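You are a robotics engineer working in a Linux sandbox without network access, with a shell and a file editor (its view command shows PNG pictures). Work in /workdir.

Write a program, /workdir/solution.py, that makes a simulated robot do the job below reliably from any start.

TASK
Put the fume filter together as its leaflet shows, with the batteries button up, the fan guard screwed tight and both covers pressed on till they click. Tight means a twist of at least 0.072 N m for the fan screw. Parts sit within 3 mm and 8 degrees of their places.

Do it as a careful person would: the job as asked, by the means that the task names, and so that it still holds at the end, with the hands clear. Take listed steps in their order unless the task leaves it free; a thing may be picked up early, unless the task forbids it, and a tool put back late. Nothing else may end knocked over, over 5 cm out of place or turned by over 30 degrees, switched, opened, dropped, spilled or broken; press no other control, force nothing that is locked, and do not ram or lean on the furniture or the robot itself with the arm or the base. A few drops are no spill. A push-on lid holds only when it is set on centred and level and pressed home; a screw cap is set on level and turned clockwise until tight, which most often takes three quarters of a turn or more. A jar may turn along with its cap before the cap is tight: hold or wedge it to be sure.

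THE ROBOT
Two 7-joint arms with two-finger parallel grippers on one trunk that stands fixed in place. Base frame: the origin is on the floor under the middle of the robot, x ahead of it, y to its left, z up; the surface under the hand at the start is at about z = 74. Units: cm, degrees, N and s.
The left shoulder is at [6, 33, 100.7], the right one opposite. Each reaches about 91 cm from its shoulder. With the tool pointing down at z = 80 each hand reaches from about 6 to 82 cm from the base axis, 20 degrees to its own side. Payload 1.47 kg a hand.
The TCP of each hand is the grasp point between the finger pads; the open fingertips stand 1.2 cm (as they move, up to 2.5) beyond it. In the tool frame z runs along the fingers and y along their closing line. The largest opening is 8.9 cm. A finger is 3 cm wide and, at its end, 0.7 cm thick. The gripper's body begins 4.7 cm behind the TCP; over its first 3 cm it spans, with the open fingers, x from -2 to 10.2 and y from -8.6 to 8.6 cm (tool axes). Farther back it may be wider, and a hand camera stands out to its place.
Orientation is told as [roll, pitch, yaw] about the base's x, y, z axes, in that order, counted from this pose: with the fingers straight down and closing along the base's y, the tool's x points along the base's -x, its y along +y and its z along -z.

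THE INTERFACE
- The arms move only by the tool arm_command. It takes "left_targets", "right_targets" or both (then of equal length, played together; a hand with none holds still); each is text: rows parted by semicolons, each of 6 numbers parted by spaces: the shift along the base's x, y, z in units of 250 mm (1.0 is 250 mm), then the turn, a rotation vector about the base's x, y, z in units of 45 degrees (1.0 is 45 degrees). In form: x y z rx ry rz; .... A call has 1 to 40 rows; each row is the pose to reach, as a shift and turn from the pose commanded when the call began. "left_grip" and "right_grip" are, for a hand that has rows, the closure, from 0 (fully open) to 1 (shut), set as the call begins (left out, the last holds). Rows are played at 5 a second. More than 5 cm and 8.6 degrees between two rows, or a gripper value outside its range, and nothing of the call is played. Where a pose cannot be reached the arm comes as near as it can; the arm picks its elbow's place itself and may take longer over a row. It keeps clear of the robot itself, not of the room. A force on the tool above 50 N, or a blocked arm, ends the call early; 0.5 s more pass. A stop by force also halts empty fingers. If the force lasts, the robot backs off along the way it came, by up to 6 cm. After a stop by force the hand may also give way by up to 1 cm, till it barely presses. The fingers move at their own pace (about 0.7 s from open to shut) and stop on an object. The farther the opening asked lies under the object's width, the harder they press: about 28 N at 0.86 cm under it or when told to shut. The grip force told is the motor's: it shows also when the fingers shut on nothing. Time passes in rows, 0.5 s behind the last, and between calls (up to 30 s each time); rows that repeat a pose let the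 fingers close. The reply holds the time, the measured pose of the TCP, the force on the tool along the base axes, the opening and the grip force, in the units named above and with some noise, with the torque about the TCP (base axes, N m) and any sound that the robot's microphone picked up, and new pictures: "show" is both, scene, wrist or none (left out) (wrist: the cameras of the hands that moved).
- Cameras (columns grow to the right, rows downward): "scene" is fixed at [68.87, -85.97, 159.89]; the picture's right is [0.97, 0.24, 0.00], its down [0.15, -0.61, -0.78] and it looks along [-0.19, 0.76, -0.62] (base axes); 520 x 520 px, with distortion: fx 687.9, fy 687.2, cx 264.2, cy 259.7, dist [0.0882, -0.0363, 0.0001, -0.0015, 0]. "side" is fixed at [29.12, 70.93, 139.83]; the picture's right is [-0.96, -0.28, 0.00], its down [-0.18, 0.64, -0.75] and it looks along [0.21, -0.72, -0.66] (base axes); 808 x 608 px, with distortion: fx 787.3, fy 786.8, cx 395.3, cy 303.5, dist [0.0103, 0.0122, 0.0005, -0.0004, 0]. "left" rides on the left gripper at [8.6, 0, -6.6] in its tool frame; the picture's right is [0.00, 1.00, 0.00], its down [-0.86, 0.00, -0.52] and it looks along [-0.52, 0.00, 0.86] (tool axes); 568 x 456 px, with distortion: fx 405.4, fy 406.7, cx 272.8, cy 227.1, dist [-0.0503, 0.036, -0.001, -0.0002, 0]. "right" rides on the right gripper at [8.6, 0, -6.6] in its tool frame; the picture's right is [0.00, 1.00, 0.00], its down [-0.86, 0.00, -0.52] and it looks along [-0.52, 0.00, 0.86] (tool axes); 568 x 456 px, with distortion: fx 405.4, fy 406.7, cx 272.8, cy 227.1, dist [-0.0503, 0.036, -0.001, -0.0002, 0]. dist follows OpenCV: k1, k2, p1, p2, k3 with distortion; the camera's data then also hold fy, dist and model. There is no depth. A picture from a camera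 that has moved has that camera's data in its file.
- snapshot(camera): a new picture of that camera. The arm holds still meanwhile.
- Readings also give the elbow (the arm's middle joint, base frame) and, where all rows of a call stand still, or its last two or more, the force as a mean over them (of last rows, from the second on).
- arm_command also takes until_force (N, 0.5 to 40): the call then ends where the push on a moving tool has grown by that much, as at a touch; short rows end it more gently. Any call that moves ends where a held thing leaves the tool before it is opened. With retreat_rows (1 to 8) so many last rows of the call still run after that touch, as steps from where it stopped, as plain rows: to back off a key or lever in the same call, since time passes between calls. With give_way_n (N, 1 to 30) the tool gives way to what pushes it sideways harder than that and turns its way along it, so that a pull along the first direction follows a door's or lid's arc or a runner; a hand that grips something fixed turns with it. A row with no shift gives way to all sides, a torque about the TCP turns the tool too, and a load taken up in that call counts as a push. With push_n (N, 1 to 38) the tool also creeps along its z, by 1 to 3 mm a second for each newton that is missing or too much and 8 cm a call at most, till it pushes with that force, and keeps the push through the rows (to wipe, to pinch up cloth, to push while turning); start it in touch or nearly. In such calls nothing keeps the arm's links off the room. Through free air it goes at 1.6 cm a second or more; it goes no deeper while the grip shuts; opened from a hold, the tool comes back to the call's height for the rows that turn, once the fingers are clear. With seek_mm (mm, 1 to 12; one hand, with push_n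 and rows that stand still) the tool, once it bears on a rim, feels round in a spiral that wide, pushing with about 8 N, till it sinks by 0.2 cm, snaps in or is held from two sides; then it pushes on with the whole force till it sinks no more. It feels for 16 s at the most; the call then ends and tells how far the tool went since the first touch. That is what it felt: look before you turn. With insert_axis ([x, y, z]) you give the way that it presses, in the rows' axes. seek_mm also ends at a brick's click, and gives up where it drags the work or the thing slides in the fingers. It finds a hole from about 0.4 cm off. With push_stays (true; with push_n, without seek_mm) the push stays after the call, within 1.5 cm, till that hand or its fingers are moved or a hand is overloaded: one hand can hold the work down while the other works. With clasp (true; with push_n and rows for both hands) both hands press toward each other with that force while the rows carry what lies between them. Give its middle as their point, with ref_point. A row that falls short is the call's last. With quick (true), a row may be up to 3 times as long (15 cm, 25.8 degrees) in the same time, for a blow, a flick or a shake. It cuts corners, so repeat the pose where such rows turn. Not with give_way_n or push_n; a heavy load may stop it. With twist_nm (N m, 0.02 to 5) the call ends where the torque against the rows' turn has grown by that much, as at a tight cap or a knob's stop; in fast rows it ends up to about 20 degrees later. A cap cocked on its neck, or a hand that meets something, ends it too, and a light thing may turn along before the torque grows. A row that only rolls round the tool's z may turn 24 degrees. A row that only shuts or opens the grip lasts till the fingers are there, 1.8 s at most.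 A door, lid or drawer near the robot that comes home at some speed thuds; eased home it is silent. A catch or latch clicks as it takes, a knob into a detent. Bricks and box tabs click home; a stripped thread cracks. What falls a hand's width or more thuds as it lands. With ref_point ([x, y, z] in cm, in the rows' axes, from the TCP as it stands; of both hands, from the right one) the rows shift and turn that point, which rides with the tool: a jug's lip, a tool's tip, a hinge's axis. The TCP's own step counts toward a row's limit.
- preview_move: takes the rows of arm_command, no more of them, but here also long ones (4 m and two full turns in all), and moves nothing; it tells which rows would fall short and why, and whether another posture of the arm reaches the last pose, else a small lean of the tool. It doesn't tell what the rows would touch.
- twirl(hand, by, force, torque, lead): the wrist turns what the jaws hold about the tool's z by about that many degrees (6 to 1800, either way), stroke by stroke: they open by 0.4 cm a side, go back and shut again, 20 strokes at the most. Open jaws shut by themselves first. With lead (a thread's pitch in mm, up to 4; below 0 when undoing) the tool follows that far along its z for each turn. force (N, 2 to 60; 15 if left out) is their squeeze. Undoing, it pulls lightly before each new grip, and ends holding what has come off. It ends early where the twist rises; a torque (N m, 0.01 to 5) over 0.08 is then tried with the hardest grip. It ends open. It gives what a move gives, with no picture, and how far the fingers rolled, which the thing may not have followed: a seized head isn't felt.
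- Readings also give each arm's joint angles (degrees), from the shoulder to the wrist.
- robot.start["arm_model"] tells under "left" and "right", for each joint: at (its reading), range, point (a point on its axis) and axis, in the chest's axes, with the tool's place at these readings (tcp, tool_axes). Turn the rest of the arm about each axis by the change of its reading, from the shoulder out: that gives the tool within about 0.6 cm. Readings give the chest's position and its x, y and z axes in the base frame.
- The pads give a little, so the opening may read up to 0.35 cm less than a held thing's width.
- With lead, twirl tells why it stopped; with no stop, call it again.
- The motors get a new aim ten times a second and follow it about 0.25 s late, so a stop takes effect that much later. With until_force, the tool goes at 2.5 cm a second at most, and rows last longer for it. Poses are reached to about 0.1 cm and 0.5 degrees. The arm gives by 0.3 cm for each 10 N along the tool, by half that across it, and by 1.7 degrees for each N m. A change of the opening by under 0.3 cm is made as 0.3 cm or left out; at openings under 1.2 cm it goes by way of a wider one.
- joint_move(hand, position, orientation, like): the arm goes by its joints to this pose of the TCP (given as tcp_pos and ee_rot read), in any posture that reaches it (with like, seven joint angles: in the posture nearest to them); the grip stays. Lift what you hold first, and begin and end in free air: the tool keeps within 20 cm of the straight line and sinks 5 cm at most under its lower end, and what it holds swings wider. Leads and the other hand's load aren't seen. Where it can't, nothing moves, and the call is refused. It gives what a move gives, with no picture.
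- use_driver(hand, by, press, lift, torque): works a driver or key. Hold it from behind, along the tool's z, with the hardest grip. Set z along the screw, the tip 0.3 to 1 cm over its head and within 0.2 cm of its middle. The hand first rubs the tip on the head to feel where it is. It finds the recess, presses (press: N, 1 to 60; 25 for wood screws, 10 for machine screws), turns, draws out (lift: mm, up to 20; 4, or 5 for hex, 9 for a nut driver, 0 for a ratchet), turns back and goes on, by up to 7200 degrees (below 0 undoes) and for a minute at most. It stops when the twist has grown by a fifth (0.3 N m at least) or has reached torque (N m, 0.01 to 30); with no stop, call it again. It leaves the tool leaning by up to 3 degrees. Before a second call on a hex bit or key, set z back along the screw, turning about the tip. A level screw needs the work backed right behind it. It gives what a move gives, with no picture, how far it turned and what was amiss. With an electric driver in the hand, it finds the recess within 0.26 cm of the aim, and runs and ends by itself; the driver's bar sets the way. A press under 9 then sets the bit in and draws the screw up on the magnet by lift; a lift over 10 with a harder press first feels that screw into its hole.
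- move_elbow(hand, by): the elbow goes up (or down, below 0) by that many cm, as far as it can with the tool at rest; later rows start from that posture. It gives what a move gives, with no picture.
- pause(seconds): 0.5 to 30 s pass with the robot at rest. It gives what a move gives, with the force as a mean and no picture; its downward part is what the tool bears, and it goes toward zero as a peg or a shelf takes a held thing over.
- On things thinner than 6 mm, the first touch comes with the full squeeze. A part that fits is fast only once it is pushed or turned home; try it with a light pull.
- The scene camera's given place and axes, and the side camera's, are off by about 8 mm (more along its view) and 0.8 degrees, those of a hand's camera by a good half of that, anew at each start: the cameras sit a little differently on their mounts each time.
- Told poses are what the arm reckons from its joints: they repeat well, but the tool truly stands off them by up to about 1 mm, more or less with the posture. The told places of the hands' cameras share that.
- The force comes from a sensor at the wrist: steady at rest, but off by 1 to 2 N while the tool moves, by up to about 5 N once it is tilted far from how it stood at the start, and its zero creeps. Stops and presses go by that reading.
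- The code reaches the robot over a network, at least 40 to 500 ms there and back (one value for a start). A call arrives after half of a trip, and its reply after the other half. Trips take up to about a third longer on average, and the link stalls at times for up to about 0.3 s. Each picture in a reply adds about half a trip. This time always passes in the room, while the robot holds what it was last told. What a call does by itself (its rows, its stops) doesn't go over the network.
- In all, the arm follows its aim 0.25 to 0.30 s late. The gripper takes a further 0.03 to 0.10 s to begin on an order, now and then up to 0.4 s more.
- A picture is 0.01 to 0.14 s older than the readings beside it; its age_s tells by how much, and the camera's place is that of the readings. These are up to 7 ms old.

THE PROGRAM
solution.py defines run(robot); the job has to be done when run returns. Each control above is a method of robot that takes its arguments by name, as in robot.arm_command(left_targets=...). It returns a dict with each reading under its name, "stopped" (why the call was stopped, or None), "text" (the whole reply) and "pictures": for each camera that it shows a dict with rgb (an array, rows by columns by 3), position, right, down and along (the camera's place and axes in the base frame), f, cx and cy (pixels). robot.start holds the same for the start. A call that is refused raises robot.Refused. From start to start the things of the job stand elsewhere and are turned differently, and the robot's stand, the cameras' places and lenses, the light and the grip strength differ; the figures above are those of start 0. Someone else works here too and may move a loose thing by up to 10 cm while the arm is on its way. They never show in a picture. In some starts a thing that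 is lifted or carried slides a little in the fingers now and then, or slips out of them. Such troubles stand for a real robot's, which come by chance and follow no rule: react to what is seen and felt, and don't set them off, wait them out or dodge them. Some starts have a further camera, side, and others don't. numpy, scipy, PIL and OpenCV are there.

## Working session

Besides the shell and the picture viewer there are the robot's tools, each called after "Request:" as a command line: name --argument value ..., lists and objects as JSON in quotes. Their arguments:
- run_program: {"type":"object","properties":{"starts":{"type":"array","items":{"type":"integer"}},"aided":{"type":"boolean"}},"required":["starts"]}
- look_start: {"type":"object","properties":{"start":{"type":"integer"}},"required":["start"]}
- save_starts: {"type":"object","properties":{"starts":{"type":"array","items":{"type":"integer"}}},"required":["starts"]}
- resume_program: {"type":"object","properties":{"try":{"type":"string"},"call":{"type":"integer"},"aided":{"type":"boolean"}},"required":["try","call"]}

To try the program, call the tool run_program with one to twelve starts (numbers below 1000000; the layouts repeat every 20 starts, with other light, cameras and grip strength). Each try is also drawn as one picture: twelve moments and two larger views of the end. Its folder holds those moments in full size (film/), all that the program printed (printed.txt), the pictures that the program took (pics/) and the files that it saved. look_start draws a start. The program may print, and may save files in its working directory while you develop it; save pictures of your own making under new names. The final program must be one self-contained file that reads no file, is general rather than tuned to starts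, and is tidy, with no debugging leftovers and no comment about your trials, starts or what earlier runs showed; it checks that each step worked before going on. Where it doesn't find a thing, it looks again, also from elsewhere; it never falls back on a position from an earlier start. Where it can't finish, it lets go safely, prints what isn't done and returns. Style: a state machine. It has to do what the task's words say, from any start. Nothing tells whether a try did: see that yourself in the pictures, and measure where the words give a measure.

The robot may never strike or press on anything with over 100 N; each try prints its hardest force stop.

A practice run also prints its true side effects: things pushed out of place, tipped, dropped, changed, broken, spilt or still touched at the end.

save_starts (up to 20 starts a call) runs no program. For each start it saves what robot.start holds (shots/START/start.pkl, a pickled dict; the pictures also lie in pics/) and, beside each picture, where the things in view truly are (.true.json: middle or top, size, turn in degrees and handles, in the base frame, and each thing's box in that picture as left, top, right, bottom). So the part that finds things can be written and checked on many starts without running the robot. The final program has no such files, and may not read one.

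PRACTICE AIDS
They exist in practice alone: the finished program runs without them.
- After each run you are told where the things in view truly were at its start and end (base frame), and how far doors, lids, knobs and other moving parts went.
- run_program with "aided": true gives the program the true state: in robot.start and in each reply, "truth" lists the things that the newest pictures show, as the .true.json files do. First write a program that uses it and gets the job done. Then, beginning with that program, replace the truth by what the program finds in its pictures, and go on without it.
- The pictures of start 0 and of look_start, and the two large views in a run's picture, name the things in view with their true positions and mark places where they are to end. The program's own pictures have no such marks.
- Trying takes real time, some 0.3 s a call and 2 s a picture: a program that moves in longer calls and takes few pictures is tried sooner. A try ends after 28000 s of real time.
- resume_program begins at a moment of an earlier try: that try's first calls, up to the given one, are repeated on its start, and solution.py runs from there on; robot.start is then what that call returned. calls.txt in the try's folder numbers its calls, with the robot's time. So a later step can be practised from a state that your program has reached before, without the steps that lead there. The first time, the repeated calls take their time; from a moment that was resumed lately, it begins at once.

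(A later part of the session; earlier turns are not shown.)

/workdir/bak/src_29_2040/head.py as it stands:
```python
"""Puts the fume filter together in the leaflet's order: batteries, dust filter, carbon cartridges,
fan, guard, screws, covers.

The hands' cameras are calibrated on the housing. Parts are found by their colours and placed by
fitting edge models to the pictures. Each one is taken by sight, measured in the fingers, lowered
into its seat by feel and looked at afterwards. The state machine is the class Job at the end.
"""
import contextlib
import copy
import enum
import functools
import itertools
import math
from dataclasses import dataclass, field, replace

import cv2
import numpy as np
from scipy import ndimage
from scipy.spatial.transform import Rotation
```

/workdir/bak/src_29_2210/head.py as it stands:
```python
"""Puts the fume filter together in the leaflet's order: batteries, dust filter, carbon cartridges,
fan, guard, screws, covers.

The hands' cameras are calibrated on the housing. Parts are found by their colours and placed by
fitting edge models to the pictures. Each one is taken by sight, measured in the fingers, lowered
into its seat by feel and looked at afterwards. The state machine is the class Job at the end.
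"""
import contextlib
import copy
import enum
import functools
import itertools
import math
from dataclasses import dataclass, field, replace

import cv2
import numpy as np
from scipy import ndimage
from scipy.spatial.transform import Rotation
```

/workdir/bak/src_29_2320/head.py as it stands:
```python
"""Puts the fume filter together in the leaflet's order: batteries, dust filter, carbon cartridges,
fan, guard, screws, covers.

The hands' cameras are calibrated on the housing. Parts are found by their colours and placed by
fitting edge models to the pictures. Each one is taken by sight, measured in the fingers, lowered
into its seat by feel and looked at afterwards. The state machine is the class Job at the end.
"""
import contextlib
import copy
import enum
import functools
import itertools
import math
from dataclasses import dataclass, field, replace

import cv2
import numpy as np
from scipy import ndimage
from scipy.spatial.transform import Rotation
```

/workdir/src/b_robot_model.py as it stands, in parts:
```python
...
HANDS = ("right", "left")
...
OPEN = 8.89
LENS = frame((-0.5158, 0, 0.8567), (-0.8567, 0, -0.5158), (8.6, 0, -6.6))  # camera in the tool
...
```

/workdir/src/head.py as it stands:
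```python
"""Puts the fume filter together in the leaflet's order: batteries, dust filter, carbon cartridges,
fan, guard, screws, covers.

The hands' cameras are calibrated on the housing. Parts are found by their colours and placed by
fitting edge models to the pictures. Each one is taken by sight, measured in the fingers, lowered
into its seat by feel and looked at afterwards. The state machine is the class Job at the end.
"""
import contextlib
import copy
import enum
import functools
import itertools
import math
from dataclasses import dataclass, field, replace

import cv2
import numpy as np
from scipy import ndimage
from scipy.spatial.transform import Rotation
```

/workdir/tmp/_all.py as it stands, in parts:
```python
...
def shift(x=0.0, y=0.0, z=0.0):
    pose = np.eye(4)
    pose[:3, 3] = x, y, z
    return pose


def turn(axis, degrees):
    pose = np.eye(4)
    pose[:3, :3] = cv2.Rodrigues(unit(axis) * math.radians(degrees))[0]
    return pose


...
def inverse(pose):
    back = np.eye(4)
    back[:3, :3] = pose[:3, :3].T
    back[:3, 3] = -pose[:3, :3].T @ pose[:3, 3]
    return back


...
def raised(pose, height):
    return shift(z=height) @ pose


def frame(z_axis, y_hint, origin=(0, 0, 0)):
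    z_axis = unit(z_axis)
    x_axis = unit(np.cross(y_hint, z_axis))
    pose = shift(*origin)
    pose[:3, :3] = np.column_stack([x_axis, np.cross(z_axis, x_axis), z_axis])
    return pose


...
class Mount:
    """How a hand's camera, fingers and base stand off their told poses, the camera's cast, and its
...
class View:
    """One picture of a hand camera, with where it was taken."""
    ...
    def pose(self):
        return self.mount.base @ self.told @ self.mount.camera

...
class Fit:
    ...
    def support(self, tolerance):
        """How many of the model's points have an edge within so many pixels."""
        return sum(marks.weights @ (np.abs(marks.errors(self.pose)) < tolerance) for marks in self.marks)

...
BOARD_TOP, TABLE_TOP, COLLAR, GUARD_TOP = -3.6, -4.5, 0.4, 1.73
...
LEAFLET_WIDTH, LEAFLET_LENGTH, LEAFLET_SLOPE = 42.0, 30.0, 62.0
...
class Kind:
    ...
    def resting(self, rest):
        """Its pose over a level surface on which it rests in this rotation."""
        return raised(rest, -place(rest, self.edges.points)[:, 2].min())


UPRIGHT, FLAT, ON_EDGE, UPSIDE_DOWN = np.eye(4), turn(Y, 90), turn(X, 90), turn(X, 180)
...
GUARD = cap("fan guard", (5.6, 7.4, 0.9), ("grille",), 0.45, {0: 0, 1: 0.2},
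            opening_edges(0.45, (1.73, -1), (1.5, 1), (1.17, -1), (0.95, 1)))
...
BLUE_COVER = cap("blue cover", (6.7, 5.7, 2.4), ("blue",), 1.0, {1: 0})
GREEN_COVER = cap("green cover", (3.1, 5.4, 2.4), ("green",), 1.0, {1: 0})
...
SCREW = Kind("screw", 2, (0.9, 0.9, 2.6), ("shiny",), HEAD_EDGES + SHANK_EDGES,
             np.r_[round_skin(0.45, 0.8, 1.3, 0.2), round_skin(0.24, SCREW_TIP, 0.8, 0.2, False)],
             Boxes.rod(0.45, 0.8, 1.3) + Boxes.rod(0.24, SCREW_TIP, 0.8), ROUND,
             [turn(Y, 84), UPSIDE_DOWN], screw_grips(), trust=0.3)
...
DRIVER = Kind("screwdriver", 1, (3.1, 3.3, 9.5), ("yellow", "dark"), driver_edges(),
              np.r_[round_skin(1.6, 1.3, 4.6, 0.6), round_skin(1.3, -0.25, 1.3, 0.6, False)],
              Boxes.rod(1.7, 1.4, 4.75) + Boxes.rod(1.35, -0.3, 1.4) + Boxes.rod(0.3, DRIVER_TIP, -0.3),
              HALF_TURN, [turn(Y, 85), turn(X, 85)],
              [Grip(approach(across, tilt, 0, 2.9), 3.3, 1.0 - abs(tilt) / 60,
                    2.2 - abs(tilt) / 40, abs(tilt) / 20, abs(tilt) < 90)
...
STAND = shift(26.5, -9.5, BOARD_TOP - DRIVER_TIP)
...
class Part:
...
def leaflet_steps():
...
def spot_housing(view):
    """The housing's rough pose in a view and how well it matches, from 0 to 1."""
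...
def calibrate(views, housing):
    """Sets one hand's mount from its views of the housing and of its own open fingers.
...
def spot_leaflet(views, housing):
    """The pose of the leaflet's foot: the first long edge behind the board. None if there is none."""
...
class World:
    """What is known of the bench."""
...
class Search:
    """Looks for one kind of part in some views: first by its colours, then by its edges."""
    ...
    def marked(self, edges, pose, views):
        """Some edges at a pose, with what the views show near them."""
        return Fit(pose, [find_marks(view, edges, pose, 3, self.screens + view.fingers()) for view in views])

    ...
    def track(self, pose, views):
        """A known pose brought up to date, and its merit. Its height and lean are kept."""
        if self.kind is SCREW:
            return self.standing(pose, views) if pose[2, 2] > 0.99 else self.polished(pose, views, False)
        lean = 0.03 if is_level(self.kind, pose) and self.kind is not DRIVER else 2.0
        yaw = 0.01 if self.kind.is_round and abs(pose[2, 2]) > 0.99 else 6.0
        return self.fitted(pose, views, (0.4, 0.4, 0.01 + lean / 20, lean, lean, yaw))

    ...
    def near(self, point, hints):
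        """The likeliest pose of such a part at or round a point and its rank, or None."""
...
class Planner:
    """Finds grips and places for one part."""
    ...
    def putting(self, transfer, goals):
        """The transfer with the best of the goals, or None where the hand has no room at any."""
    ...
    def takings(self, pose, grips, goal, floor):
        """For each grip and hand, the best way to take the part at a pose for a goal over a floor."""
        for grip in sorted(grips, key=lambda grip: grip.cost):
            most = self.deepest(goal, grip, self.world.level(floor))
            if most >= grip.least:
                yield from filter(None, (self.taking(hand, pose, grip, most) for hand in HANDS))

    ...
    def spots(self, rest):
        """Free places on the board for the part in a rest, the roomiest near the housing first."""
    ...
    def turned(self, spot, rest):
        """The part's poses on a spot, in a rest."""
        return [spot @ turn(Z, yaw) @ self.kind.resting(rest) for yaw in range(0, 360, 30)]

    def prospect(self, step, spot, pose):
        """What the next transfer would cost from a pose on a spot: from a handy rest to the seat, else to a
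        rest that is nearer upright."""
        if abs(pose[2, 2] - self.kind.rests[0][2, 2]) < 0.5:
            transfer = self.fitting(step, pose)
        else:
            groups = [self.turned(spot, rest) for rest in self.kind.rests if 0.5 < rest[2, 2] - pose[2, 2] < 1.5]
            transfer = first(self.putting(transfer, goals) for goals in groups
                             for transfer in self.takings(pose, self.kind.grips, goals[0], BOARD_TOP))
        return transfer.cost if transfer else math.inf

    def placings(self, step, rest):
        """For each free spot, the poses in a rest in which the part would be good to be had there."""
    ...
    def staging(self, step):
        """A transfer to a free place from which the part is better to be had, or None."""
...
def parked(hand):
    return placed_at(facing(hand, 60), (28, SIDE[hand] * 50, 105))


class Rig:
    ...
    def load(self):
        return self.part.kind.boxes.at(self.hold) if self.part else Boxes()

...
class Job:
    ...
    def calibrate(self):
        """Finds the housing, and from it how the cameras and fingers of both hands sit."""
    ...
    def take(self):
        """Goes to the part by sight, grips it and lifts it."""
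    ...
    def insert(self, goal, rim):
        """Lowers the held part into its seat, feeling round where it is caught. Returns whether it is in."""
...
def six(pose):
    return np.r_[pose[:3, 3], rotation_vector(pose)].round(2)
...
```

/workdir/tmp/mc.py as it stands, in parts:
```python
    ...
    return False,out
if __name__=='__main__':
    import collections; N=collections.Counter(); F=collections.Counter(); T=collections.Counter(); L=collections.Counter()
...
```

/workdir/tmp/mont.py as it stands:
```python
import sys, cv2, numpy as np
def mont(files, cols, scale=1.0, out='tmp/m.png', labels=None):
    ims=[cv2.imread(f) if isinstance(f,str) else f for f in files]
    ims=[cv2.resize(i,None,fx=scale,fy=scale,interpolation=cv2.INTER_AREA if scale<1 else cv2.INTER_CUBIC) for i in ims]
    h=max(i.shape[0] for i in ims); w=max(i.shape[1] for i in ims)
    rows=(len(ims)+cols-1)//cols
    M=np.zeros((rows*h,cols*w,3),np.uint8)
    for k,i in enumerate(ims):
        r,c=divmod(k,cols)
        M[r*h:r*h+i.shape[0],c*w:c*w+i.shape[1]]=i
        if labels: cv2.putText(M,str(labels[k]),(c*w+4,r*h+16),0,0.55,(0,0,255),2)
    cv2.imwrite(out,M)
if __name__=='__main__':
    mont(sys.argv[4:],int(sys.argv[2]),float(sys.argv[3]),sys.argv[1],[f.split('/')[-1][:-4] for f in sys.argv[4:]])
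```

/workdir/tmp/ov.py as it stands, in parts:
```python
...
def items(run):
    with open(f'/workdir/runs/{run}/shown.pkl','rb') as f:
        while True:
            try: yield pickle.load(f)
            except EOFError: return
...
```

View /workdir/tmp/m.png

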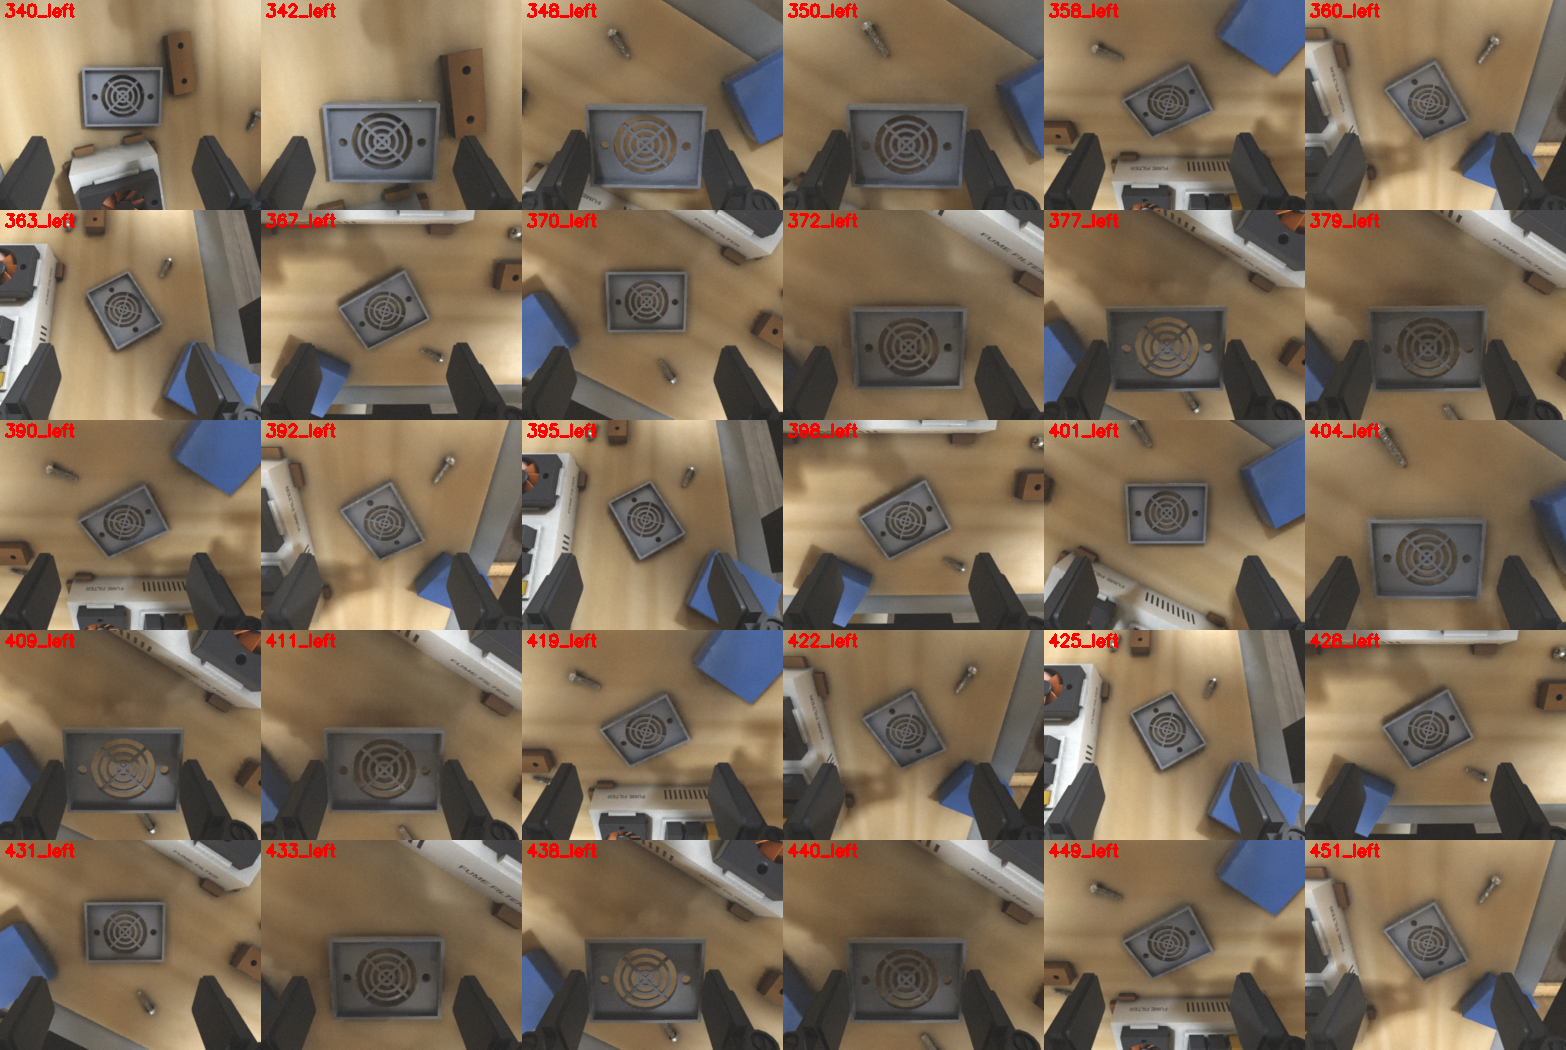

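```bash
cd /workdir; cat tmp/lib.py; cat > tmp/flip.py <<'EOF'
import sys,time; sys.path.insert(0,'/workdir/tmp')
from lib import *
def world89(kind=GUARD, rest=UPSIDE_DOWN, at=(39.4,4.8), yaw=-150, H=(51.5,7.5)):
    w=World(); w.housing=shift(*H,78.5)@turn(Z,-90); w.leaflet=w.housing@shift(0,13.5,TABLE_TOP)@turn(X,LEAFLET_SLOPE)
    steps=leaflet_steps(); d=np.subtract(H,(51.5,7.5))
    for s in steps:
        if s.kind is kind or s.kind is SCREW: break
        s.part=Part(s.kind,w.housing@s.seat,True); w.parts.append(s.part)
    def on(k,x,y,yaw,rest): return Part(k,shift(x+d[0],y+d[1],74.9)@turn(Z,yaw)@k.resting(rest))
    g=on(kind,*at,yaw,rest)
    w.parts+=[g,on(SCREW,46.4,-7.9,-40,SCREW.rests[0]),on(SCREW,34.3,-.6,130,SCREW.rests[0]),Part(DRIVER,w.housing@STAND)]
    w.parts+=[p for p in (on(GREEN_COVER,32.3,36.2,55,UPRIGHT),on(BLUE_COVER,31.2,12.7,150,UPRIGHT)) if p.kind is not kind]
    return w,g,[s for s in steps if s.kind is kind][0]
if __name__=='__main__':
    w,g,step=world89()
    P=Planner(w,g,{h:parked(h) for h in HANDS}); board=raised(w.housing,BOARD_TOP)
    for name,grips in (('grips',GUARD.grips),('spares',GUARD.spares)):
        for rn,rest in zip('up flat edge down'.split(),GUARD.rests):
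            t=time.time(); T=list(P.takings(g.pose,grips,board@GUARD.resting(rest),BOARD_TOP))
            print(name,rn,len(T),sorted({(round(x.grip.tilt),x.grip.width) for x in T}),round(time.time()-t,1))
    for rn,rest in zip('up flat edge down'.split(),GUARD.rests):
        t=time.time(); print(rn,len(P.spots(rest)),[len(x) for x in P.placings(step,rest)],round(time.time()-t,1))
EOF
python3 tmp/flip.py
```

```text
import glob,sys,pickle,json,os
_src=''.join(open(f).read() for f in ['/workdir/src/head.py']+sorted(glob.glob('/workdir/src/[a-z]_*.py')))
_src+=open('/workdir/tmp/dev.py').read()+'\ndef note(*a): VERBOSE[0] and print(*a)\ndef show(*a): pass\nVERBOSE=[False]\n'
open('/workdir/tmp/_all.py','w').write(_src)
from _all import *
from mont import mont
np.set_printoptions(precision=3,suppress=True,linewidth=200)
def tool_of(r,h):
    T=shift(*r[h+'_tcp_pos']); T[:3,:3]=Rotation.from_euler('xyz',r[h+'_ee_rot'],degrees=True).as_matrix()@DOWN[:3,:3]; return T
def bgr(v): return np.ascontiguousarray(v.rgb[...,::-1]).astype(np.uint8)
def load_views(run,mounts=None,width=OPEN):
    mounts=mounts if mounts is not None else {h:Mount() for h in HANDS}
    out=[]
    for f in sorted(glob.glob(f'/workdir/runs/{run}/pics/*.png'),key=lambda f:(int(os.path.basename(f).split('_')[0]),f)):
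        n,h=os.path.basename(f)[:-4].split('_')
        if h not in HANDS or int(n)==0: continue
        p=json.load(open(f[:-4]+'.json')); p['rgb']=cv2.imread(f)[...,::-1]
        v=View(p,None,width,mounts[h]); v.hand=h; v.name=f'{n}{h[0]}'; out.append(v)
    return out
SHORT={'blue cartridge cover':'blue cover','carbon cartridge':'carbon','fan guard':'guard','fan screw':'screw','filter fan':'fan','fume filter housing':'H','fume filter parts board':'B','green battery':'battery','green battery cover':'green cover','stubby screwdriver':'driver','yellow dust filter':'yellow','fume filter leaflet':'L'}
def truth(start):
    T={}
    for f in glob.glob(f'/workdir/shots/{start%20}/pics/*.true.json'):
        for t in json.load(open(f))['things']:
            if t['name'] in SHORT: T[(t['name'],tuple(t['centre']))]=dict(t,kind=SHORT[t['name']])
    return list(T.values())
def calibrated(run):
    cal=pickle.load(open('/workdir/tmp/cal2.pkl','rb'))
    return load_views(run,{h:Mount(*cal[run,h][:2]) for h in HANDS}),{h:cal[run,h][2] for h in HANDS}
def draw(v,edges,pose,im=None,S=1,col=(0,0,255),screens=Boxes()):
    im=cv2.resize(bgr(v),None,fx=S,fy=S,interpolation=cv2.INTER_CUBIC) if im is None else im
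    m=find_marks(v,edges,pose,2,screens)
    for q in (v.project(place(pose,m.points))+.5)*S-.5: cv2.circle(im,tuple((q*16).astype(int)),12,col,-1,16,4)
    return im
def crop(im,c,r):
    return cv2.getRectSubPix(im,(2*r,2*r),(float(c[0]),float(c[1])))
def gamma(im,g=.7): return (255*(im/255.)**g).astype(np.uint8)
KIND={'driver':DRIVER,'battery':BATTERY,'yellow':FILTER,'carbon':CARTRIDGE,'fan':FAN,'guard':GUARD,'blue cover':BLUE_COVER,'green cover':GREEN_COVER,'screw':SCREW}
def world_of(st,rng=np.random.default_rng(0)):
    T=truth(st); w=World(); H=[t for t in T if t['kind']=='H'][0]['centre']
    w.housing=shift(H[0],H[1],78.5)@turn(Z,-90); w.leaflet=w.housing@shift(0,14.0,TABLE_TOP)@turn(X,62)
    for t in T:
        if t['kind'] in KIND and 'size' in t and t['kind']!='driver':
            k=KIND[t['kind']]; P=shift(*t['centre'])@turn(Z,t['yaw'])
            if k is SCREW: P=shift(*t['centre'][:2],75.25)@turn(Z,rng.uniform(0,360))@turn(Y,83)
            elif k is BATTERY and t['tilt']>5: P=shift(*t['centre'])@turn(Z,0 if t['tilt']<80 else 180)@turn(Y,t['tilt'])
            elif k is CARTRIDGE and t['tilt']>5: P=P@turn(Y,t['tilt'])
            elif t['tilt']>5:
                c=place(inverse(w.housing),t['centre']); out=w.housing[:3,:3]@(X if abs(c[0])-33>c[1]-11 else Y)
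                P=shift(*t['centre'])@turn(np.cross(Z,out),t['tilt'])@turn(Z,t['yaw'])
            w.parts.append(Part(k,P))
    return w

def state(path):
    H,active,housing,leaflet,parts,arms,calls=pickle.load(open('/workdir/runs/'+path,'rb'))
    return H,{h:Mount(c,t) for h,(c,t,_) in arms.items()},parts

def surveyed(st):
    run=os.path.basename(glob.glob(f'/workdir/runs/02[01]_start{st}')[0])
    H,out=pickle.load(open(f'/workdir/runs/{run}/cal.pkl','rb'))
    V=load_views(run,{h:Mount(*out[h][:4]) for h in HANDS})
    w=World(); w.housing=H
    return w,V[7:11]+V[17:21],V[1:7]+V[11:17]
SURVEYED=[s for s in range(20) if s not in (10,11)]
def six(pose): return np.r_[pose[:3, 3], rotation_vector(pose)].round(2)
def closeups(st):
    V,H=calibrated(f'008_start{st}')
    for h in HANDS:
        vs=[v for v in V if v.hand==h]
        deck=place(H[h],[[(x,y,0) for x in range(-8,3) for y in (-3.3,3.3)]])
        vs[0].mount.white=np.median([v.sample(v.project(deck),v.tint)[0] for v in vs[:10] if v.inside(v.project(deck)).all()],(0,1))
        vs[0].mount.base=H['right']@inverse(H[h])
    w=World(); w.housing=H['right']; w.leaflet=w.housing@shift(0,14.5,TABLE_TOP)@turn(X,62)
    return w,V
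grips up 0 [] 0.0
grips flat 8 [(120, np.float64(7.4)), (135, np.float64(7.4))] 0.1
grips edge 3 [(135, np.float64(5.6))] 0.1
grips down 39 [(120, np.float64(7.4)), (135, np.float64(5.6)), (135, np.float64(7.4)), (180, np.float64(5.6)), (180, np.float64(7.4))] 0.5
spares up 0 [] 0.0
spares flat 9 [(120, 7.4), (135, 7.4), (150, 7.4)] 0.2
spares edge 10 [(135, 5.6), (150, 5.6)] 0.2
spares down 226 [(120, 7.4), (135, 5.6), (135, 7.4), (150, 5.6), (150, 7.4), (165, 5.6), (165, 7.4), (180, 5.6), (180, 7.4)] 2.3
up 8 [12, 12, 12, 12, 12, 12, 12, 12] 8.2
flat 8 [4, 8, 8, 3, 6, 4, 5, 1] 6.7
edge 8 [5, 7, 7, 2, 2, 2, 2, 4] 6.2
down 8 [6, 10, 12, 6, 6, 4, 4, 4] 2.7
```

```bash
cd /workdir; cat > tmp/flip2.py <<'EOF'
from flip import *
w,g,step=world89()
P=Planner(w,g,{h:parked(h) for h in HANDS}); board=raised(w.housing,BOARD_TOP)
t=P.staging(step); print('staging',t.hand,t.grip.tilt,six(t.goal),t.goal[2,2])
for rn,rest in list(zip('up flat edge down'.split(),GUARD.rests))[1:3]:
  for name,grips in (('grips',GUARD.grips),('spares',GUARD.spares)):
    T=list(P.takings(g.pose,grips,board@GUARD.resting(rest),BOARD_TOP))
    for x in T: print(rn,name,x.hand,round(x.grip.tilt),x.grip.width,'tool z',x.take[:3,2].round(2),'cam up',x.take[2,0].round(2),'cost',round(x.cost,1))
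    for spot in P.spots(rest)[:4]:
        poses=P.turned(spot,rest)
        print('  spot',six(inverse(w.housing)@spot)[:2],'put ok',[int(any(P.putting(x,[p]) for x in T)) for p in poses],'prospect',[round(P.prospect(step,spot,p),1) for p in poses])
EOF
cd tmp; python3 flip2.py
```

```text
staging left 119.99999999999999 [   0.    -12.     -0.82 -127.28    0.    127.28] 6.123233995736766e-17
flat grips left 120 7.4 tool z [ 0.75  0.43 -0.5 ] cam up 0.87 cost 8.7
flat grips right 135 7.4 tool z [ 0.61  0.35 -0.71] cam up 0.71 cost 8.4
flat grips left 135 7.4 tool z [ 0.61  0.35 -0.71] cam up 0.71 cost 8.1
flat grips left 120 7.4 tool z [ 0.75  0.43 -0.5 ] cam up 0.87 cost 8.4
flat grips right 135 7.4 tool z [ 0.61  0.35 -0.71] cam up 0.71 cost 9.5
flat grips left 135 7.4 tool z [ 0.61  0.35 -0.71] cam up 0.71 cost 9.1
flat grips right 135 7.4 tool z [ 0.61  0.35 -0.71] cam up 0.71 cost 8.7
flat grips left 135 7.4 tool z [ 0.61  0.35 -0.71] cam up 0.71 cost 8.4
  spot [  0. -12.] put ok [1, 1, 0, 1, 1, 1, 1, 1, 1, 1, 1, 1] prospect [np.float64(3.9), np.float64(4.2), np.float64(4.1), np.float64(4.7), np.float64(4.7), np.float64(3.7), np.float64(3.2), np.float64(3.4), inf, np.float64(3.3), np.float64(4.1), np.float64(3.1)]
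  spot [-15. -15.] put ok [1, 0, 0, 0, 1, 1, 1, 1, 1, 1, 1, 1] prospect [np.float64(2.8), np.float64(2.8), np.float64(3.9), np.float64(3.2), np.float64(3.2), np.float64(3.0), np.float64(3.0), inf, inf, inf, np.float64(2.9), np.float64(3.1)]
  spot [-18.  -9.] put ok [1, 1, 1, 1, 1, 1, 1, 1, 1, 1, 1, 1] prospect [np.float64(2.9), np.float64(4.6), np.float64(4.2), np.float64(3.1), np.float64(3.1), np.float64(2.8), np.float64(2.8), np.float64(3.1), inf, inf, np.float64(3.0), np.float64(2.9)]
  spot [21.  3.] put ok [1, 0, 1, 1, 0, 1, 0, 1, 1, 0, 0, 1] prospect [np.float64(2.7), np.float64(2.7), np.float64(3.8), inf, inf, np.float64(3.0), np.float64(3.9), np.float64(3.9), np.float64(3.3), inf, inf, np.float64(5.1)]
flat spares left 150 7.4 tool z [ 0.43  0.25 -0.87] cam up 0.5 cost 2.1
flat spares right 135 7.4 tool z [ 0.61  0.35 -0.71] cam up 0.71 cost 2.7
flat spares left 135 7.4 tool z [ 0.61  0.35 -0.71] cam up 0.71 cost 2.3
flat spares left 120 7.4 tool z [ 0.75  0.43 -0.5 ] cam up 0.87 cost 2.6
flat spares right 135 7.4 tool z [ 0.61  0.35 -0.71] cam up -0.71 cost 3.0
flat spares left 135 7.4 tool z [ 0.61  0.35 -0.71] cam up -0.71 cost 2.6
flat spares left 150 7.4 tool z [ 0.43  0.25 -0.87] cam up -0.5 cost 1.9
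flat spares right 135 7.4 tool z [ 0.61  0.35 -0.71] cam up 0.71 cost 2.3
flat spares left 135 7.4 tool z [ 0.61  0.35 -0.71] cam up 0.71 cost 1.9
  spot [  0. -12.] put ok [1, 1, 0, 1, 1, 1, 1, 1, 1, 1, 1, 1] prospect [np.float64(3.9), np.float64(4.2), np.float64(4.1), np.float64(4.7), np.float64(4.7), np.float64(3.7), np.float64(3.2), np.float64(3.4), inf, np.float64(3.3), np.float64(4.1), np.float64(3.1)]
  spot [-15. -15.] put ok [1, 0, 0, 0, 1, 1, 1, 1, 1, 1, 1, 1] prospect [np.float64(2.8), np.float64(2.8), np.float64(3.9), np.float64(3.2), np.float64(3.2), np.float64(3.0), np.float64(3.0), inf, inf, inf, np.float64(2.9), np.float64(3.1)]
  spot [-18.  -9.] put ok [1, 1, 1, 0, 1, 1, 1, 1, 1, 1, 1, 1] prospect [np.float64(2.9), np.float64(4.6), np.float64(4.2), np.float64(3.1), np.float64(3.1), np.float64(2.8), np.float64(2.8), np.float64(3.1), inf, inf, np.float64(3.0), np.float64(2.9)]
  spot [21.  3.] put ok [1, 1, 1, 1, 0, 1, 1, 1, 1, 0, 0, 1] prospect [np.float64(2.7), np.float64(2.7), np.float64(3.8), inf, inf, np.float64(3.0), np.float64(3.9), np.float64(3.9), np.float64(3.3), inf, inf, np.float64(5.1)]
edge grips left 135 5.6 tool z [ 0.35 -0.61 -0.71] cam up 0.71 cost 7.9
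edge grips left 135 5.6 tool z [ 0.35 -0.61 -0.71] cam up 0.71 cost 9.4
edge grips left 135 5.6 tool z [ 0.35 -0.61 -0.71] cam up 0.71 cost 7.9
  spot [  0. -12.] put ok [0, 0, 1, 1, 1, 0, 1, 1, 1, 1, 1, 0] prospect [np.float64(2.8), np.float64(2.8), np.float64(2.8), np.float64(3.1), np.float64(3.5), np.float64(3.9), np.float64(3.9), np.float64(3.9), np.float64(3.3), np.float64(3.1), np.float64(3.3), np.float64(5.1)]
  spot [-15. -15.] put ok [1, 1, 1, 1, 0, 0, 0, 1, 1, 1, 1, 0] prospect [inf, np.float64(2.9), np.float64(2.9), np.float64(2.8), np.float64(2.8), np.float64(3.2), np.float64(3.4), np.float64(2.7), np.float64(3.3), np.float64(2.8), inf, inf]
  spot [-18.  -9.] put ok [1, 1, 1, 1, 1, 1, 0, 1, 1, 1, 0, 1] prospect [inf, np.float64(3.0), np.float64(2.8), np.float64(2.9), np.float64(3.9), np.float64(3.9), np.float64(3.1), np.float64(2.6), np.float64(2.5), np.float64(2.6), np.float64(3.0), inf]
  spot [-18.  -3.] put ok [1, 1, 1, 1, 1, 1, 0, 1, 1, 0, 0, 1] prospect [np.float64(3.6), np.float64(2.9), np.float64(3.0), np.float64(3.9), np.float64(3.9), np.float64(3.1), np.float64(3.9), np.float64(3.0), np.float64(2.2), np.float64(2.3), np.float64(2.8), np.float64(3.4)]
edge spares right 150 5.6 tool z [ 0.25 -0.43 -0.87] cam up 0.5 cost 2.1
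edge spares left 135 5.6 tool z [ 0.35 -0.61 -0.71] cam up 0.71 cost 2.3
edge spares right 150 5.6 tool z [ 0.25 -0.43 -0.87] cam up -0.5 cost 2.5
edge spares right 150 5.6 tool z [-0.25  0.43 -0.87] cam up 0.5 cost 1.3
edge spares right 150 5.6 tool z [ 0.25 -0.43 -0.87] cam up 0.5 cost 2.6
edge spares right 135 5.6 tool z [ 0.35 -0.61 -0.71] cam up 0.71 cost 2.4
edge spares left 135 5.6 tool z [ 0.35 -0.61 -0.71] cam up 0.71 cost 2.4
edge spares right 150 5.6 tool z [ 0.25 -0.43 -0.87] cam up -0.5 cost 3.0
edge spares right 150 5.6 tool z [-0.25  0.43 -0.87] cam up -0.5 cost 1.5
edge spares left 150 5.6 tool z [-0.25  0.43 -0.87] cam up -0.5 cost 1.4
  spot [  0. -12.] put ok [0, 0, 1, 1, 1, 0, 1, 1, 1, 1, 1, 1] prospect [np.float64(2.8), np.float64(2.8), np.float64(2.8), np.float64(3.1), np.float64(3.5), np.float64(3.9), np.float64(3.9), np.float64(3.9), np.float64(3.3), np.float64(3.1), np.float64(3.3), np.float64(5.1)]
  spot [-15. -15.] put ok [1, 1, 1, 1, 0, 0, 0, 1, 1, 1, 1, 1] prospect [inf, np.float64(2.9), np.float64(2.9), np.float64(2.8), np.float64(2.8), np.float64(3.2), np.float64(3.4), np.float64(2.7), np.float64(3.3), np.float64(2.8), inf, inf]
  spot [-18.  -9.] put ok [1, 1, 1, 1, 1, 1, 1, 1, 1, 1, 0, 0] prospect [inf, np.float64(3.0), np.float64(2.8), np.float64(2.9), np.float64(3.9), np.float64(3.9), np.float64(3.1), np.float64(2.6), np.float64(2.5), np.float64(2.6), np.float64(3.0), inf]
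  spot [-18.  -3.] put ok [1, 1, 1, 1, 1, 1, 1, 1, 1, 1, 0, 1] prospect [np.float64(3.6), np.float64(2.9), np.float64(3.0), np.float64(3.9), np.float64(3.9), np.float64(3.1), np.float64(3.9), np.float64(3.0), np.float64(2.2), np.float64(2.3), np.float64(2.8), np.float64(3.4)]
```

```bash
cd /workdir; cat > tmp/off.py <<'EOF'
"""offline calibration of a final-build run from its pictures"""
import sys,time; sys.path.insert(0,'/workdir/tmp')
from lib import *
def views(run,mounts,width=OPEN):
    out={}
    for f in sorted(glob.glob(f'/workdir/runs/{run}/pics/*.png'),key=lambda f:(int(os.path.basename(f).split('_')[0]),f)):
        n,h=os.path.basename(f)[:-4].split('_')
        if h in HANDS and int(n): out[int(n)]=(f,h)
    def get(n,width=OPEN):
        f,h=out[n]; p=json.load(open(f[:-4]+'.json')); p['rgb']=cv2.imread(f)[...,::-1]
        v=View(p,frame(p["along"],p["down"],p["position"])@inverse(LENS),width,mounts[h]); v.hand=h; v.name=n; return v
    return sorted(out),get,out
def setup(run):
    cache=f'/workdir/tmp/off_{run}.pkl'
    mounts={h:Mount() for h in HANDS}; ns,get,out=views(run,mounts)
    w=World()
    if os.path.exists(cache):
        w.housing,w.leaflet,ms=pickle.load(open(cache,'rb'))
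        for h in HANDS: mounts[h].__dict__.update(ms[h])
    else:
        w.housing,_=spot_housing(get(ns[0]))
        for h,sel in (('right',ns[1:7]),('left',ns[7:13])):
            assert all(out[n][1]==h for n in sel)
            H=calibrate([get(n) for n in sel],w.housing)
            if h=='right': w.housing=H
            mounts[h].base=w.housing@inverse(H)
        w.leaflet=spot_leaflet([get(n) for n in ns[13:25]],w.housing)
        pickle.dump((w.housing,w.leaflet,{h:m.__dict__ for h,m in mounts.items()}),open(cache,'wb'))
    return w,ns,get,mounts
def fill(w,upto):
    steps=leaflet_steps()
    for s in steps[:upto]:
        s.part=Part(s.kind,w.housing@s.seat,True); w.parts.append(s.part)
    return steps
EOF
cat > tmp/o89.py <<'EOF'
from off import *
w,ns,get,m=setup('059_start89'); print(six(w.housing),six(w.leaflet)); steps=fill(w,6)
for grp in ([358,360,363,367],[390,392,395,398],[419,422,425,428]):
    V=[get(n) for n in grp]; part=Part(GUARD,shift(39.4,4.8,75.35)@turn(Z,-150))
    S=Search(w,GUARD,V,part); pose,merit=S.near(part.pose[:3,3],[part.pose])
    out=[]
    for c in (pose,pose@UPSIDE_DOWN):
        f=S.marked(GUARD.tell,c,V); out.append((round(c[2,2],2),round(f.support(1.5),1),f.count,round(f.support(1.5)-.4*f.count,1), round(S.track(c,V)[1],2)))
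    print(grp,six(pose),round(merit,2),out)
EOF
cd tmp; python3 o89.py; cd ..; P=runs/059_start89/pics; python3 tmp/mont.py tmp/m.png 5 0.5 $(for n in 285r 287r 296r 298r 300r 303r 305r 308r 310r 313r 315r 317r 321r 324r 326r 328r 330r 334r; do echo $P/${n%r}_right.png; done)
```

```text
[ 51.58   7.46  78.53   0.04  -0.03 -90.07] [ 66.92   2.15  74.04  48.59 -47.79 -79.48]
[358, 360, 363, 367] [39.48  4.63 74.79  0.27 -1.68 29.37] 0.67 [(np.float64(1.0), np.float64(0.0), 0, np.float64(0.0), np.float64(0.67)), (np.float64(-1.0), np.float32(52.8), 392, np.float32(-104.0), np.float64(0.53))]
[390, 392, 395, 398] [  39.48    4.75   74.8     2.84   -0.4  -150.27] 0.66 [(np.float64(1.0), np.float64(0.0), 0, np.float64(0.0), np.float64(0.66)), (np.float64(-1.0), np.float32(47.3), 392, np.float32(-109.5), np.float64(0.51))]
[419, 422, 425, 428] [39.56  4.71 74.81  0.45 -1.84 29.6 ] 0.69 [(np.float64(1.0), np.float64(0.0), 0, np.float64(0.0), np.float64(0.68)), (np.float64(-1.0), np.float32(54.5), 392, np.float32(-102.3), np.float64(0.52))]
```

View /workdir/tmp/m.png

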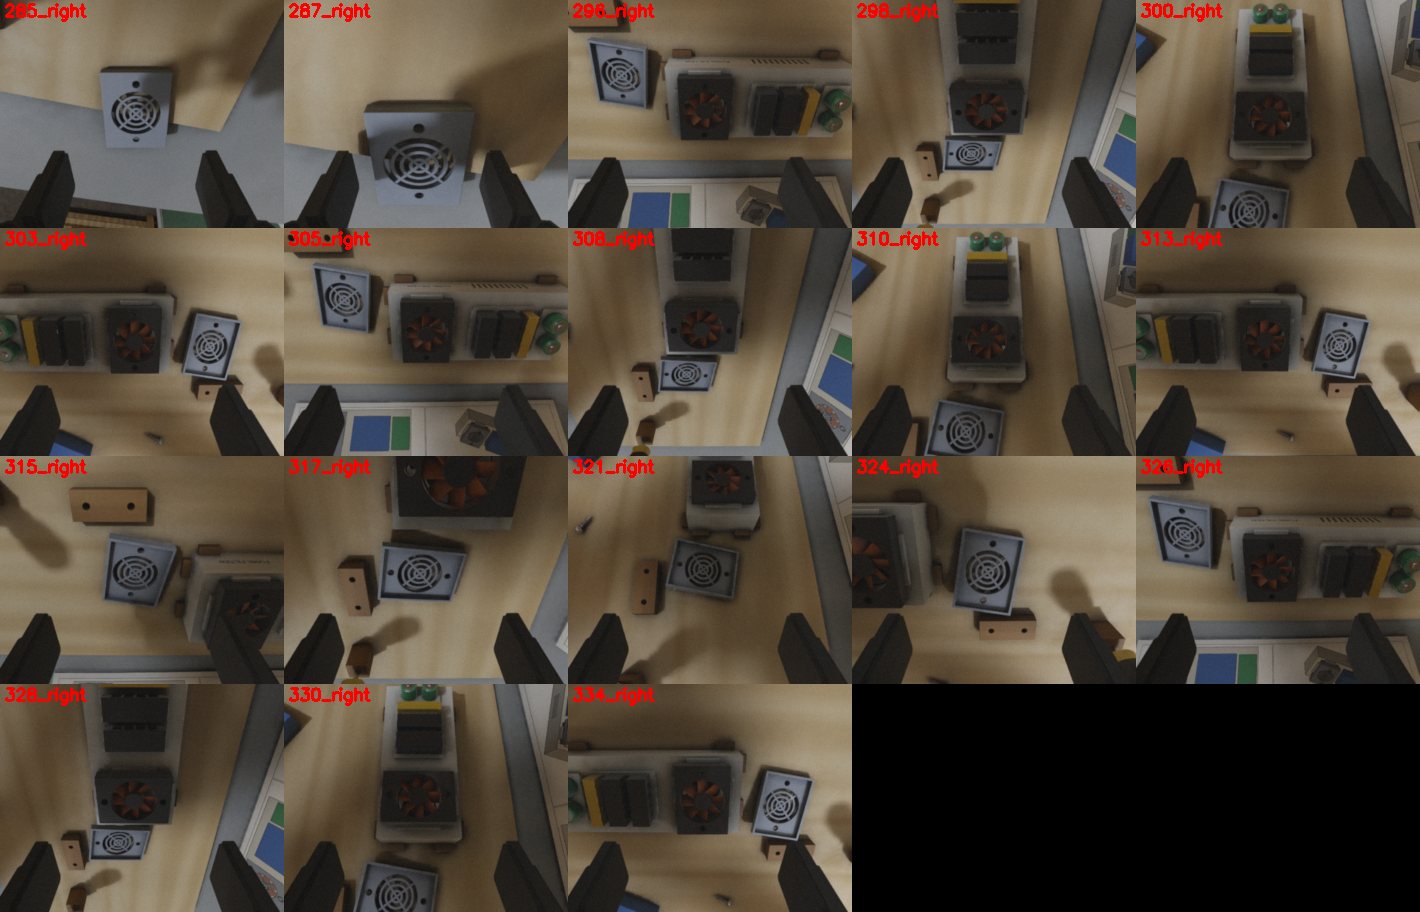

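```bash
cd /workdir; sed -n '/^class Edges/,$p' src/c_vision.py
```

```text
class Edges:
    """Points on edges: each with the edge's way, the normals of the two faces that meet
    there, and the way to its darker side (zero where either side may be darker).
    Between the facets of a round wall an edge shows only as part of the outline.
    The core is a part of the body that may hide some of its own edges."""

    def __init__(self, rows=(), core=None):
        self.rows, self.core = np.reshape(rows, (-1, 5, 3)).astype(float), core
        self.points, self.ways, self.first, self.second, self.dark = self.rows.swapaxes(0, 1)

    def __add__(self, other):
        return Edges(np.r_[self.rows, other.rows], self.core or other.core)

    def at(self, pose):
        rows = self.rows @ pose[:3, :3].T
        rows[:, 0] += pose[:3, 3]
        return Edges(rows, self.core and self.core.at(pose))

    def facing(self, eye):
        """Which of the edges the body itself leaves in sight."""
        sight = unit(eye - self.points)
        first, second = (self.first * sight).sum(1), (self.second * sight).sum(1)
        bend = 1 - (self.first * self.second).sum(1)
        shown = np.where((bend > 1e-6) & (bend < 0.2), first * second < 0, np.maximum(first, second) > 0.08)
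        shown &= np.abs((self.ways * sight).sum(1)) < 0.97
        if self.core:
            shown[shown] = ~self.core.hide(eye, self.points[shown])
        return shown

    @classmethod
    def line(cls, start, end, first, second, dark=(0, 0, 0), spacing=0.25):
        way = np.subtract(end, start)
        length = np.linalg.norm(way)
        inset = min(0.15 / length, 0.3)
        steps = np.linspace(inset, 1 - inset, max(2, round(length / spacing)))
        return cls([(start + step * way, way / length, first, second, dark) for step in steps])

    @classmethod
    def ring(cls, middle, radius, dark=0.0, normal=Z, rim=False):
        """A level circle; dark is 1 where its inside is darker, -1 where its outside is."""
        return cls([(middle + radius * out, np.cross(Z, out), normal, out if rim else normal,
                     -dark * out) for out in compass(max(14, round(radius * 25)))])

    @classmethod
    def wall(cls, radius, low, high, dark=0.0, spacing=0.25):
        """A round wall about the z axis, dark as for a ring."""
        outs, edges = compass(36), cls()
        for one, two in zip(outs, np.roll(outs, 1, 0)):
            out = unit(one + two)
            edges += cls.line(radius * out + low * Z, radius * out + high * Z, one, two,
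                              -dark * out, spacing)
        return edges

    @classmethod
    def cylinder(cls, radius, low, high, spacing=0.25):
        return (cls.wall(radius, low, high, spacing=spacing) + cls.ring(high * Z, radius, rim=True)
                + cls.ring(low * Z, radius, normal=-Z, rim=True))

    @classmethod
    def skin(cls, loops, borders):
        """A smooth body through loops of points, which run anticlockwise and from below.
        borders gives the darker side for the loops at which its colour changes."""
        along, upward = np.roll(loops, -1, 1) - loops, np.diff(loops, axis=0)
        faces, none = unit(np.cross(along[:-1] + along[1:], upward)), np.zeros_like(upward)
        middles, along = loops + along / 2, unit(along)
        hoops = np.stack([middles[1:-1], along[1:-1], faces[1:], faces[:-1], none[1:]], 2)
        edges = (cls(np.stack([loops[:-1] + upward / 2, unit(upward), faces, np.roll(faces, 1, 1), none], 2))
                 + cls(hoops[(faces[1:] * faces[:-1]).sum(2) < 0.9995]))
        for k, dark in borders.items():
            edges += cls(np.stack([middles[k], along[k], faces[k], faces[k], dark * upward[k]], 1))
        return edges

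    @classmethod
    def rectangle(cls, middle, length, width, dark=0.0, normal=Z):
        """A level rectangle, dark as for a ring."""
        edges = cls()
        for out, along, reach, half in ((X, Y, length / 2, width / 2), (Y, X, width / 2, length / 2)):
            for side in (-1, 1):
                centre = middle + side * reach * out
                edges += cls.line(centre - half * along, centre + half * along,
                                  normal, normal, -dark * side * out)
        return edges

    @classmethod
    def box(cls, size):
        half, edges = np.diag(size) / 2, cls()
        for axis in range(3):
            for one, two in itertools.product((-1, 1), repeat=2):
                a, b = one * half[axis - 1], two * half[axis - 2]
                edges += cls.line(a + b - half[axis], a + b + half[axis], unit(a), unit(b))
        return edges


def box_skin(size, spacing=0.55):
    """Patches of a box's surface: their middles, and normals as long as their areas."""
    patches = []
    for axis, side in itertools.product(range(3), (-1, 1)):
        counts = [1 if k == axis else max(2, round(size[k] / spacing)) for k in range(3)]
        steps = [[side / 2] if k == axis else (np.arange(n) + 0.5) / n - 0.5 for k, n in enumerate(counts)]
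        normal = side * np.eye(3)[axis] * np.prod(size) / size[axis] / np.prod(counts)
        patches += [(np.multiply(step, size), normal) for step in itertools.product(*steps)]
    return np.array(patches)


def round_skin(radius, low, high, spacing=0.45, ends=True):
    """Patches of a cylinder about the z axis, as box_skin gives them."""
    count, outs = max(2, round((high - low) / spacing)), compass(12)
    patches = [(radius * out + z * Z, out * math.pi * radius * (high - low) / (6 * count))
               for z in low + (np.arange(count) + 0.5) * (high - low) / count for out in outs]
    return np.array(patches + [(0.7 * radius * out + z * Z, side * Z * math.pi * radius ** 2 / 6)
                               for z, side in ((low, -1), (high, 1)) for out in outs[::2] if ends])


@dataclass
class Marks:
    """Edge points of a model and where they were found in one view."""
    view: View
    points: np.ndarray
    pixels: np.ndarray
    normals: np.ndarray
    weights: np.ndarray

    def errors(self, pose, camera=None):
        """How far the model's points lie off the edges found, in pixels."""
        off = self.view.project(place(pose, self.points), camera) - self.pixels
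        return (off * self.normals).sum(1)


def edge_strength(slope, darker):
    """The strength of colour slopes; zero where they darken toward the wrong side."""
    return np.sqrt((slope ** 2).mean(-1)) * (slope.sum(-1) * darker[:, None] <= 0)


def best_slide(view, pixels, normals, darker, slide):
    """The shift of up to slide pixels that lays the whole model best on the picture's edges."""
    steps = np.linspace(-slide, slide, 2 * math.ceil(slide / 1.5) + 1)
    shifts = np.stack(np.meshgrid(steps, steps), -1).reshape(-1, 2)
    some = slice(None, None, 1 + len(pixels) // 160)
    spots, normals = pixels[some, None] + shifts, normals[some, None]
    slope = (view.sample(spots + 1.2 * normals, view.soft)
             - view.sample(spots - 1.2 * normals, view.soft)) / 2.4
    strength = edge_strength(slope, darker[some])
    merit = (strength / (strength + 3)).mean(0) * (1 - 0.04 * (shifts ** 2).sum(1) / slide ** 2)
    return shifts[merit.argmax()]


def find_marks(view, edges, pose, reach, screens, slide=0):
    """Looks across each visible edge of a model, up to reach pixels, for the picture's edge."""
    seen = edges.at(pose)
    pixels = view.project(seen.points)
    keep = seen.facing(view.eye) & view.inside(pixels)
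    keep[keep] = ~screens.hide(view.eye, seen.points[keep])
    if not keep.any():
        return Marks(view, np.zeros((0, 3)), np.zeros((0, 2)), np.zeros((0, 2)), np.zeros(0))
    points, pixels = seen.points[keep], pixels[keep]
    ways = unit(view.project(points + 0.01 * seen.ways[keep]) - pixels)
    normals = ways[:, ::-1] * (1, -1)
    darker = np.sign(((view.project(points + 0.01 * seen.dark[keep]) - pixels) * normals).sum(1))
    if slide:
        pixels = pixels + best_slide(view, pixels, normals, darker, slide)
    steps = np.arange(-reach - 3, reach + 3.01, 0.5)
    across = pixels[:, None] + steps[None, :, None] * normals[:, None]
    profile = sum(view.sample(across + beside * ways[:, None]) for beside in (-2, -0.7, 0.7, 2)) / 4
    strength = edge_strength(2 * ndimage.gaussian_filter1d(profile, 1.6, axis=1, order=1), darker)
    peaks = (strength >= np.roll(strength, 1, 1)) & (strength > np.roll(strength, -1, 1))
    merit = np.sqrt(strength) * np.exp(-0.8 * (steps / reach) ** 2) * peaks * (np.abs(steps) <= reach)
    best, each = np.clip(merit.argmax(1), 1, len(steps) - 2), np.arange(len(points))
    before, top, after = (strength[each, best + k] for k in (-1, 0, 1))
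    offset = steps[best] + 0.25 * np.clip((after - before) / (2 * top - before - after + 1e-6), -1, 1)
    weights = np.clip((top - 0.6) / 2.5, 0, 1) * (merit[each, best] > 0)
    return Marks(view, edges.points[keep], pixels + offset[:, None] * normals, normals, weights)


def robust_solve(errors_of, weights, spreads, scale, prior=None, rounds=3):
    """Gauss-Newton for small steps that make the errors (pixels) least, with outliers
    beyond about scale left out. Each step is drawn to -prior as if known to its spread."""
    spreads = np.asarray(spreads, float)
    prior = np.zeros(len(spreads)) if prior is None else prior
    errors = errors_of(np.zeros(len(spreads)))
    slopes = np.column_stack([(errors_of(1e-3 * way) - errors) / 1e-3 for way in np.eye(len(spreads))])
    step = np.zeros(len(spreads))
    for _ in range(rounds):
        trust = weights / (1 + ((errors + slopes @ step) / scale) ** 2) ** 2
        step = np.linalg.solve(slopes.T * trust @ slopes + np.diag(spreads ** -2.0),
                               -slopes.T * trust @ errors - prior / spreads ** 2)
    return step


FAR = ((5, 25), (4, 8), (3, 0), (3, 0), (2, 0), (2, 0))  # rounds of a fit: reach and slide
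WIDE = ((10, 12), (8, 0), (6, 0), (5, 0), (4, 0), (3, 0))
NEAR = ((4, 7), (4, 0), (3, 0), (2, 0), (2, 0))
HELD = ((4, 7), (4, 0), (3, 0), (3, 0))


@dataclass
class Fit:
    pose: np.ndarray
    marks: list

    @property
    def count(self):
        return sum(len(marks.points) for marks in self.marks)

    def support(self, tolerance):
        """How many of the model's points have an edge within so many pixels."""
        return sum(marks.weights @ (np.abs(marks.errors(self.pose)) < tolerance) for marks in self.marks)

    def share_within(self, tolerance):
        return self.support(tolerance) / max(self.count, 12)

    @property
    def share(self):
        """The share of the model's visible edges that the pictures bear out."""
        return self.share_within(0.9)


def fit_pose(views, edges, guess, spreads, rounds, screens=Boxes(), pivot=None):
    """Moves a model from a guess till its edges lie on the pictures'. The guess is good to its
    spreads along and about the axes of pivot: by default the base's axes at the model's middle."""
    pivot = shift(*guess[:3, 3]) if pivot is None else pivot
    local, step = inverse(pivot) @ guess, np.zeros(6)
    for reach, slide in rounds:
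        marks = [find_marks(view, edges, pivot @ nudge(step) @ local, reach, screens + view.fingers(), slide)
                 for view in views]
        step = step + robust_solve(
            lambda more: np.concatenate([m.errors(pivot @ nudge(step + more) @ local) for m in marks]),
            np.concatenate([m.weights for m in marks]), spreads, 30 if slide else reach / 2.5, step)
    return Fit(pivot @ nudge(step) @ local, marks)


def refit(views, edges, guess, spreads, screens):
    """The best fit near a guess or farther along the bench, where the views bear that out better."""
    best = fit_pose(views, edges, guess, spreads, NEAR, screens)
    fits = [fit_pose(views, edges, best.pose @ shift(along), spreads, NEAR[1:], screens)
            for along in (-0.3, 0.3, -0.6, 0.6)]
    fits.append(fit_pose(views, edges, guess, np.multiply(spreads, (5, 5, 1, 1, 1, 4)), FAR, screens))
    most = max(fit.count for fit in [best] + fits)
    return max([best] + fits, key=lambda fit: fit.support(0.9) - (0.04 * most + 15) * min(2, distance(fit.pose, guess)))
```

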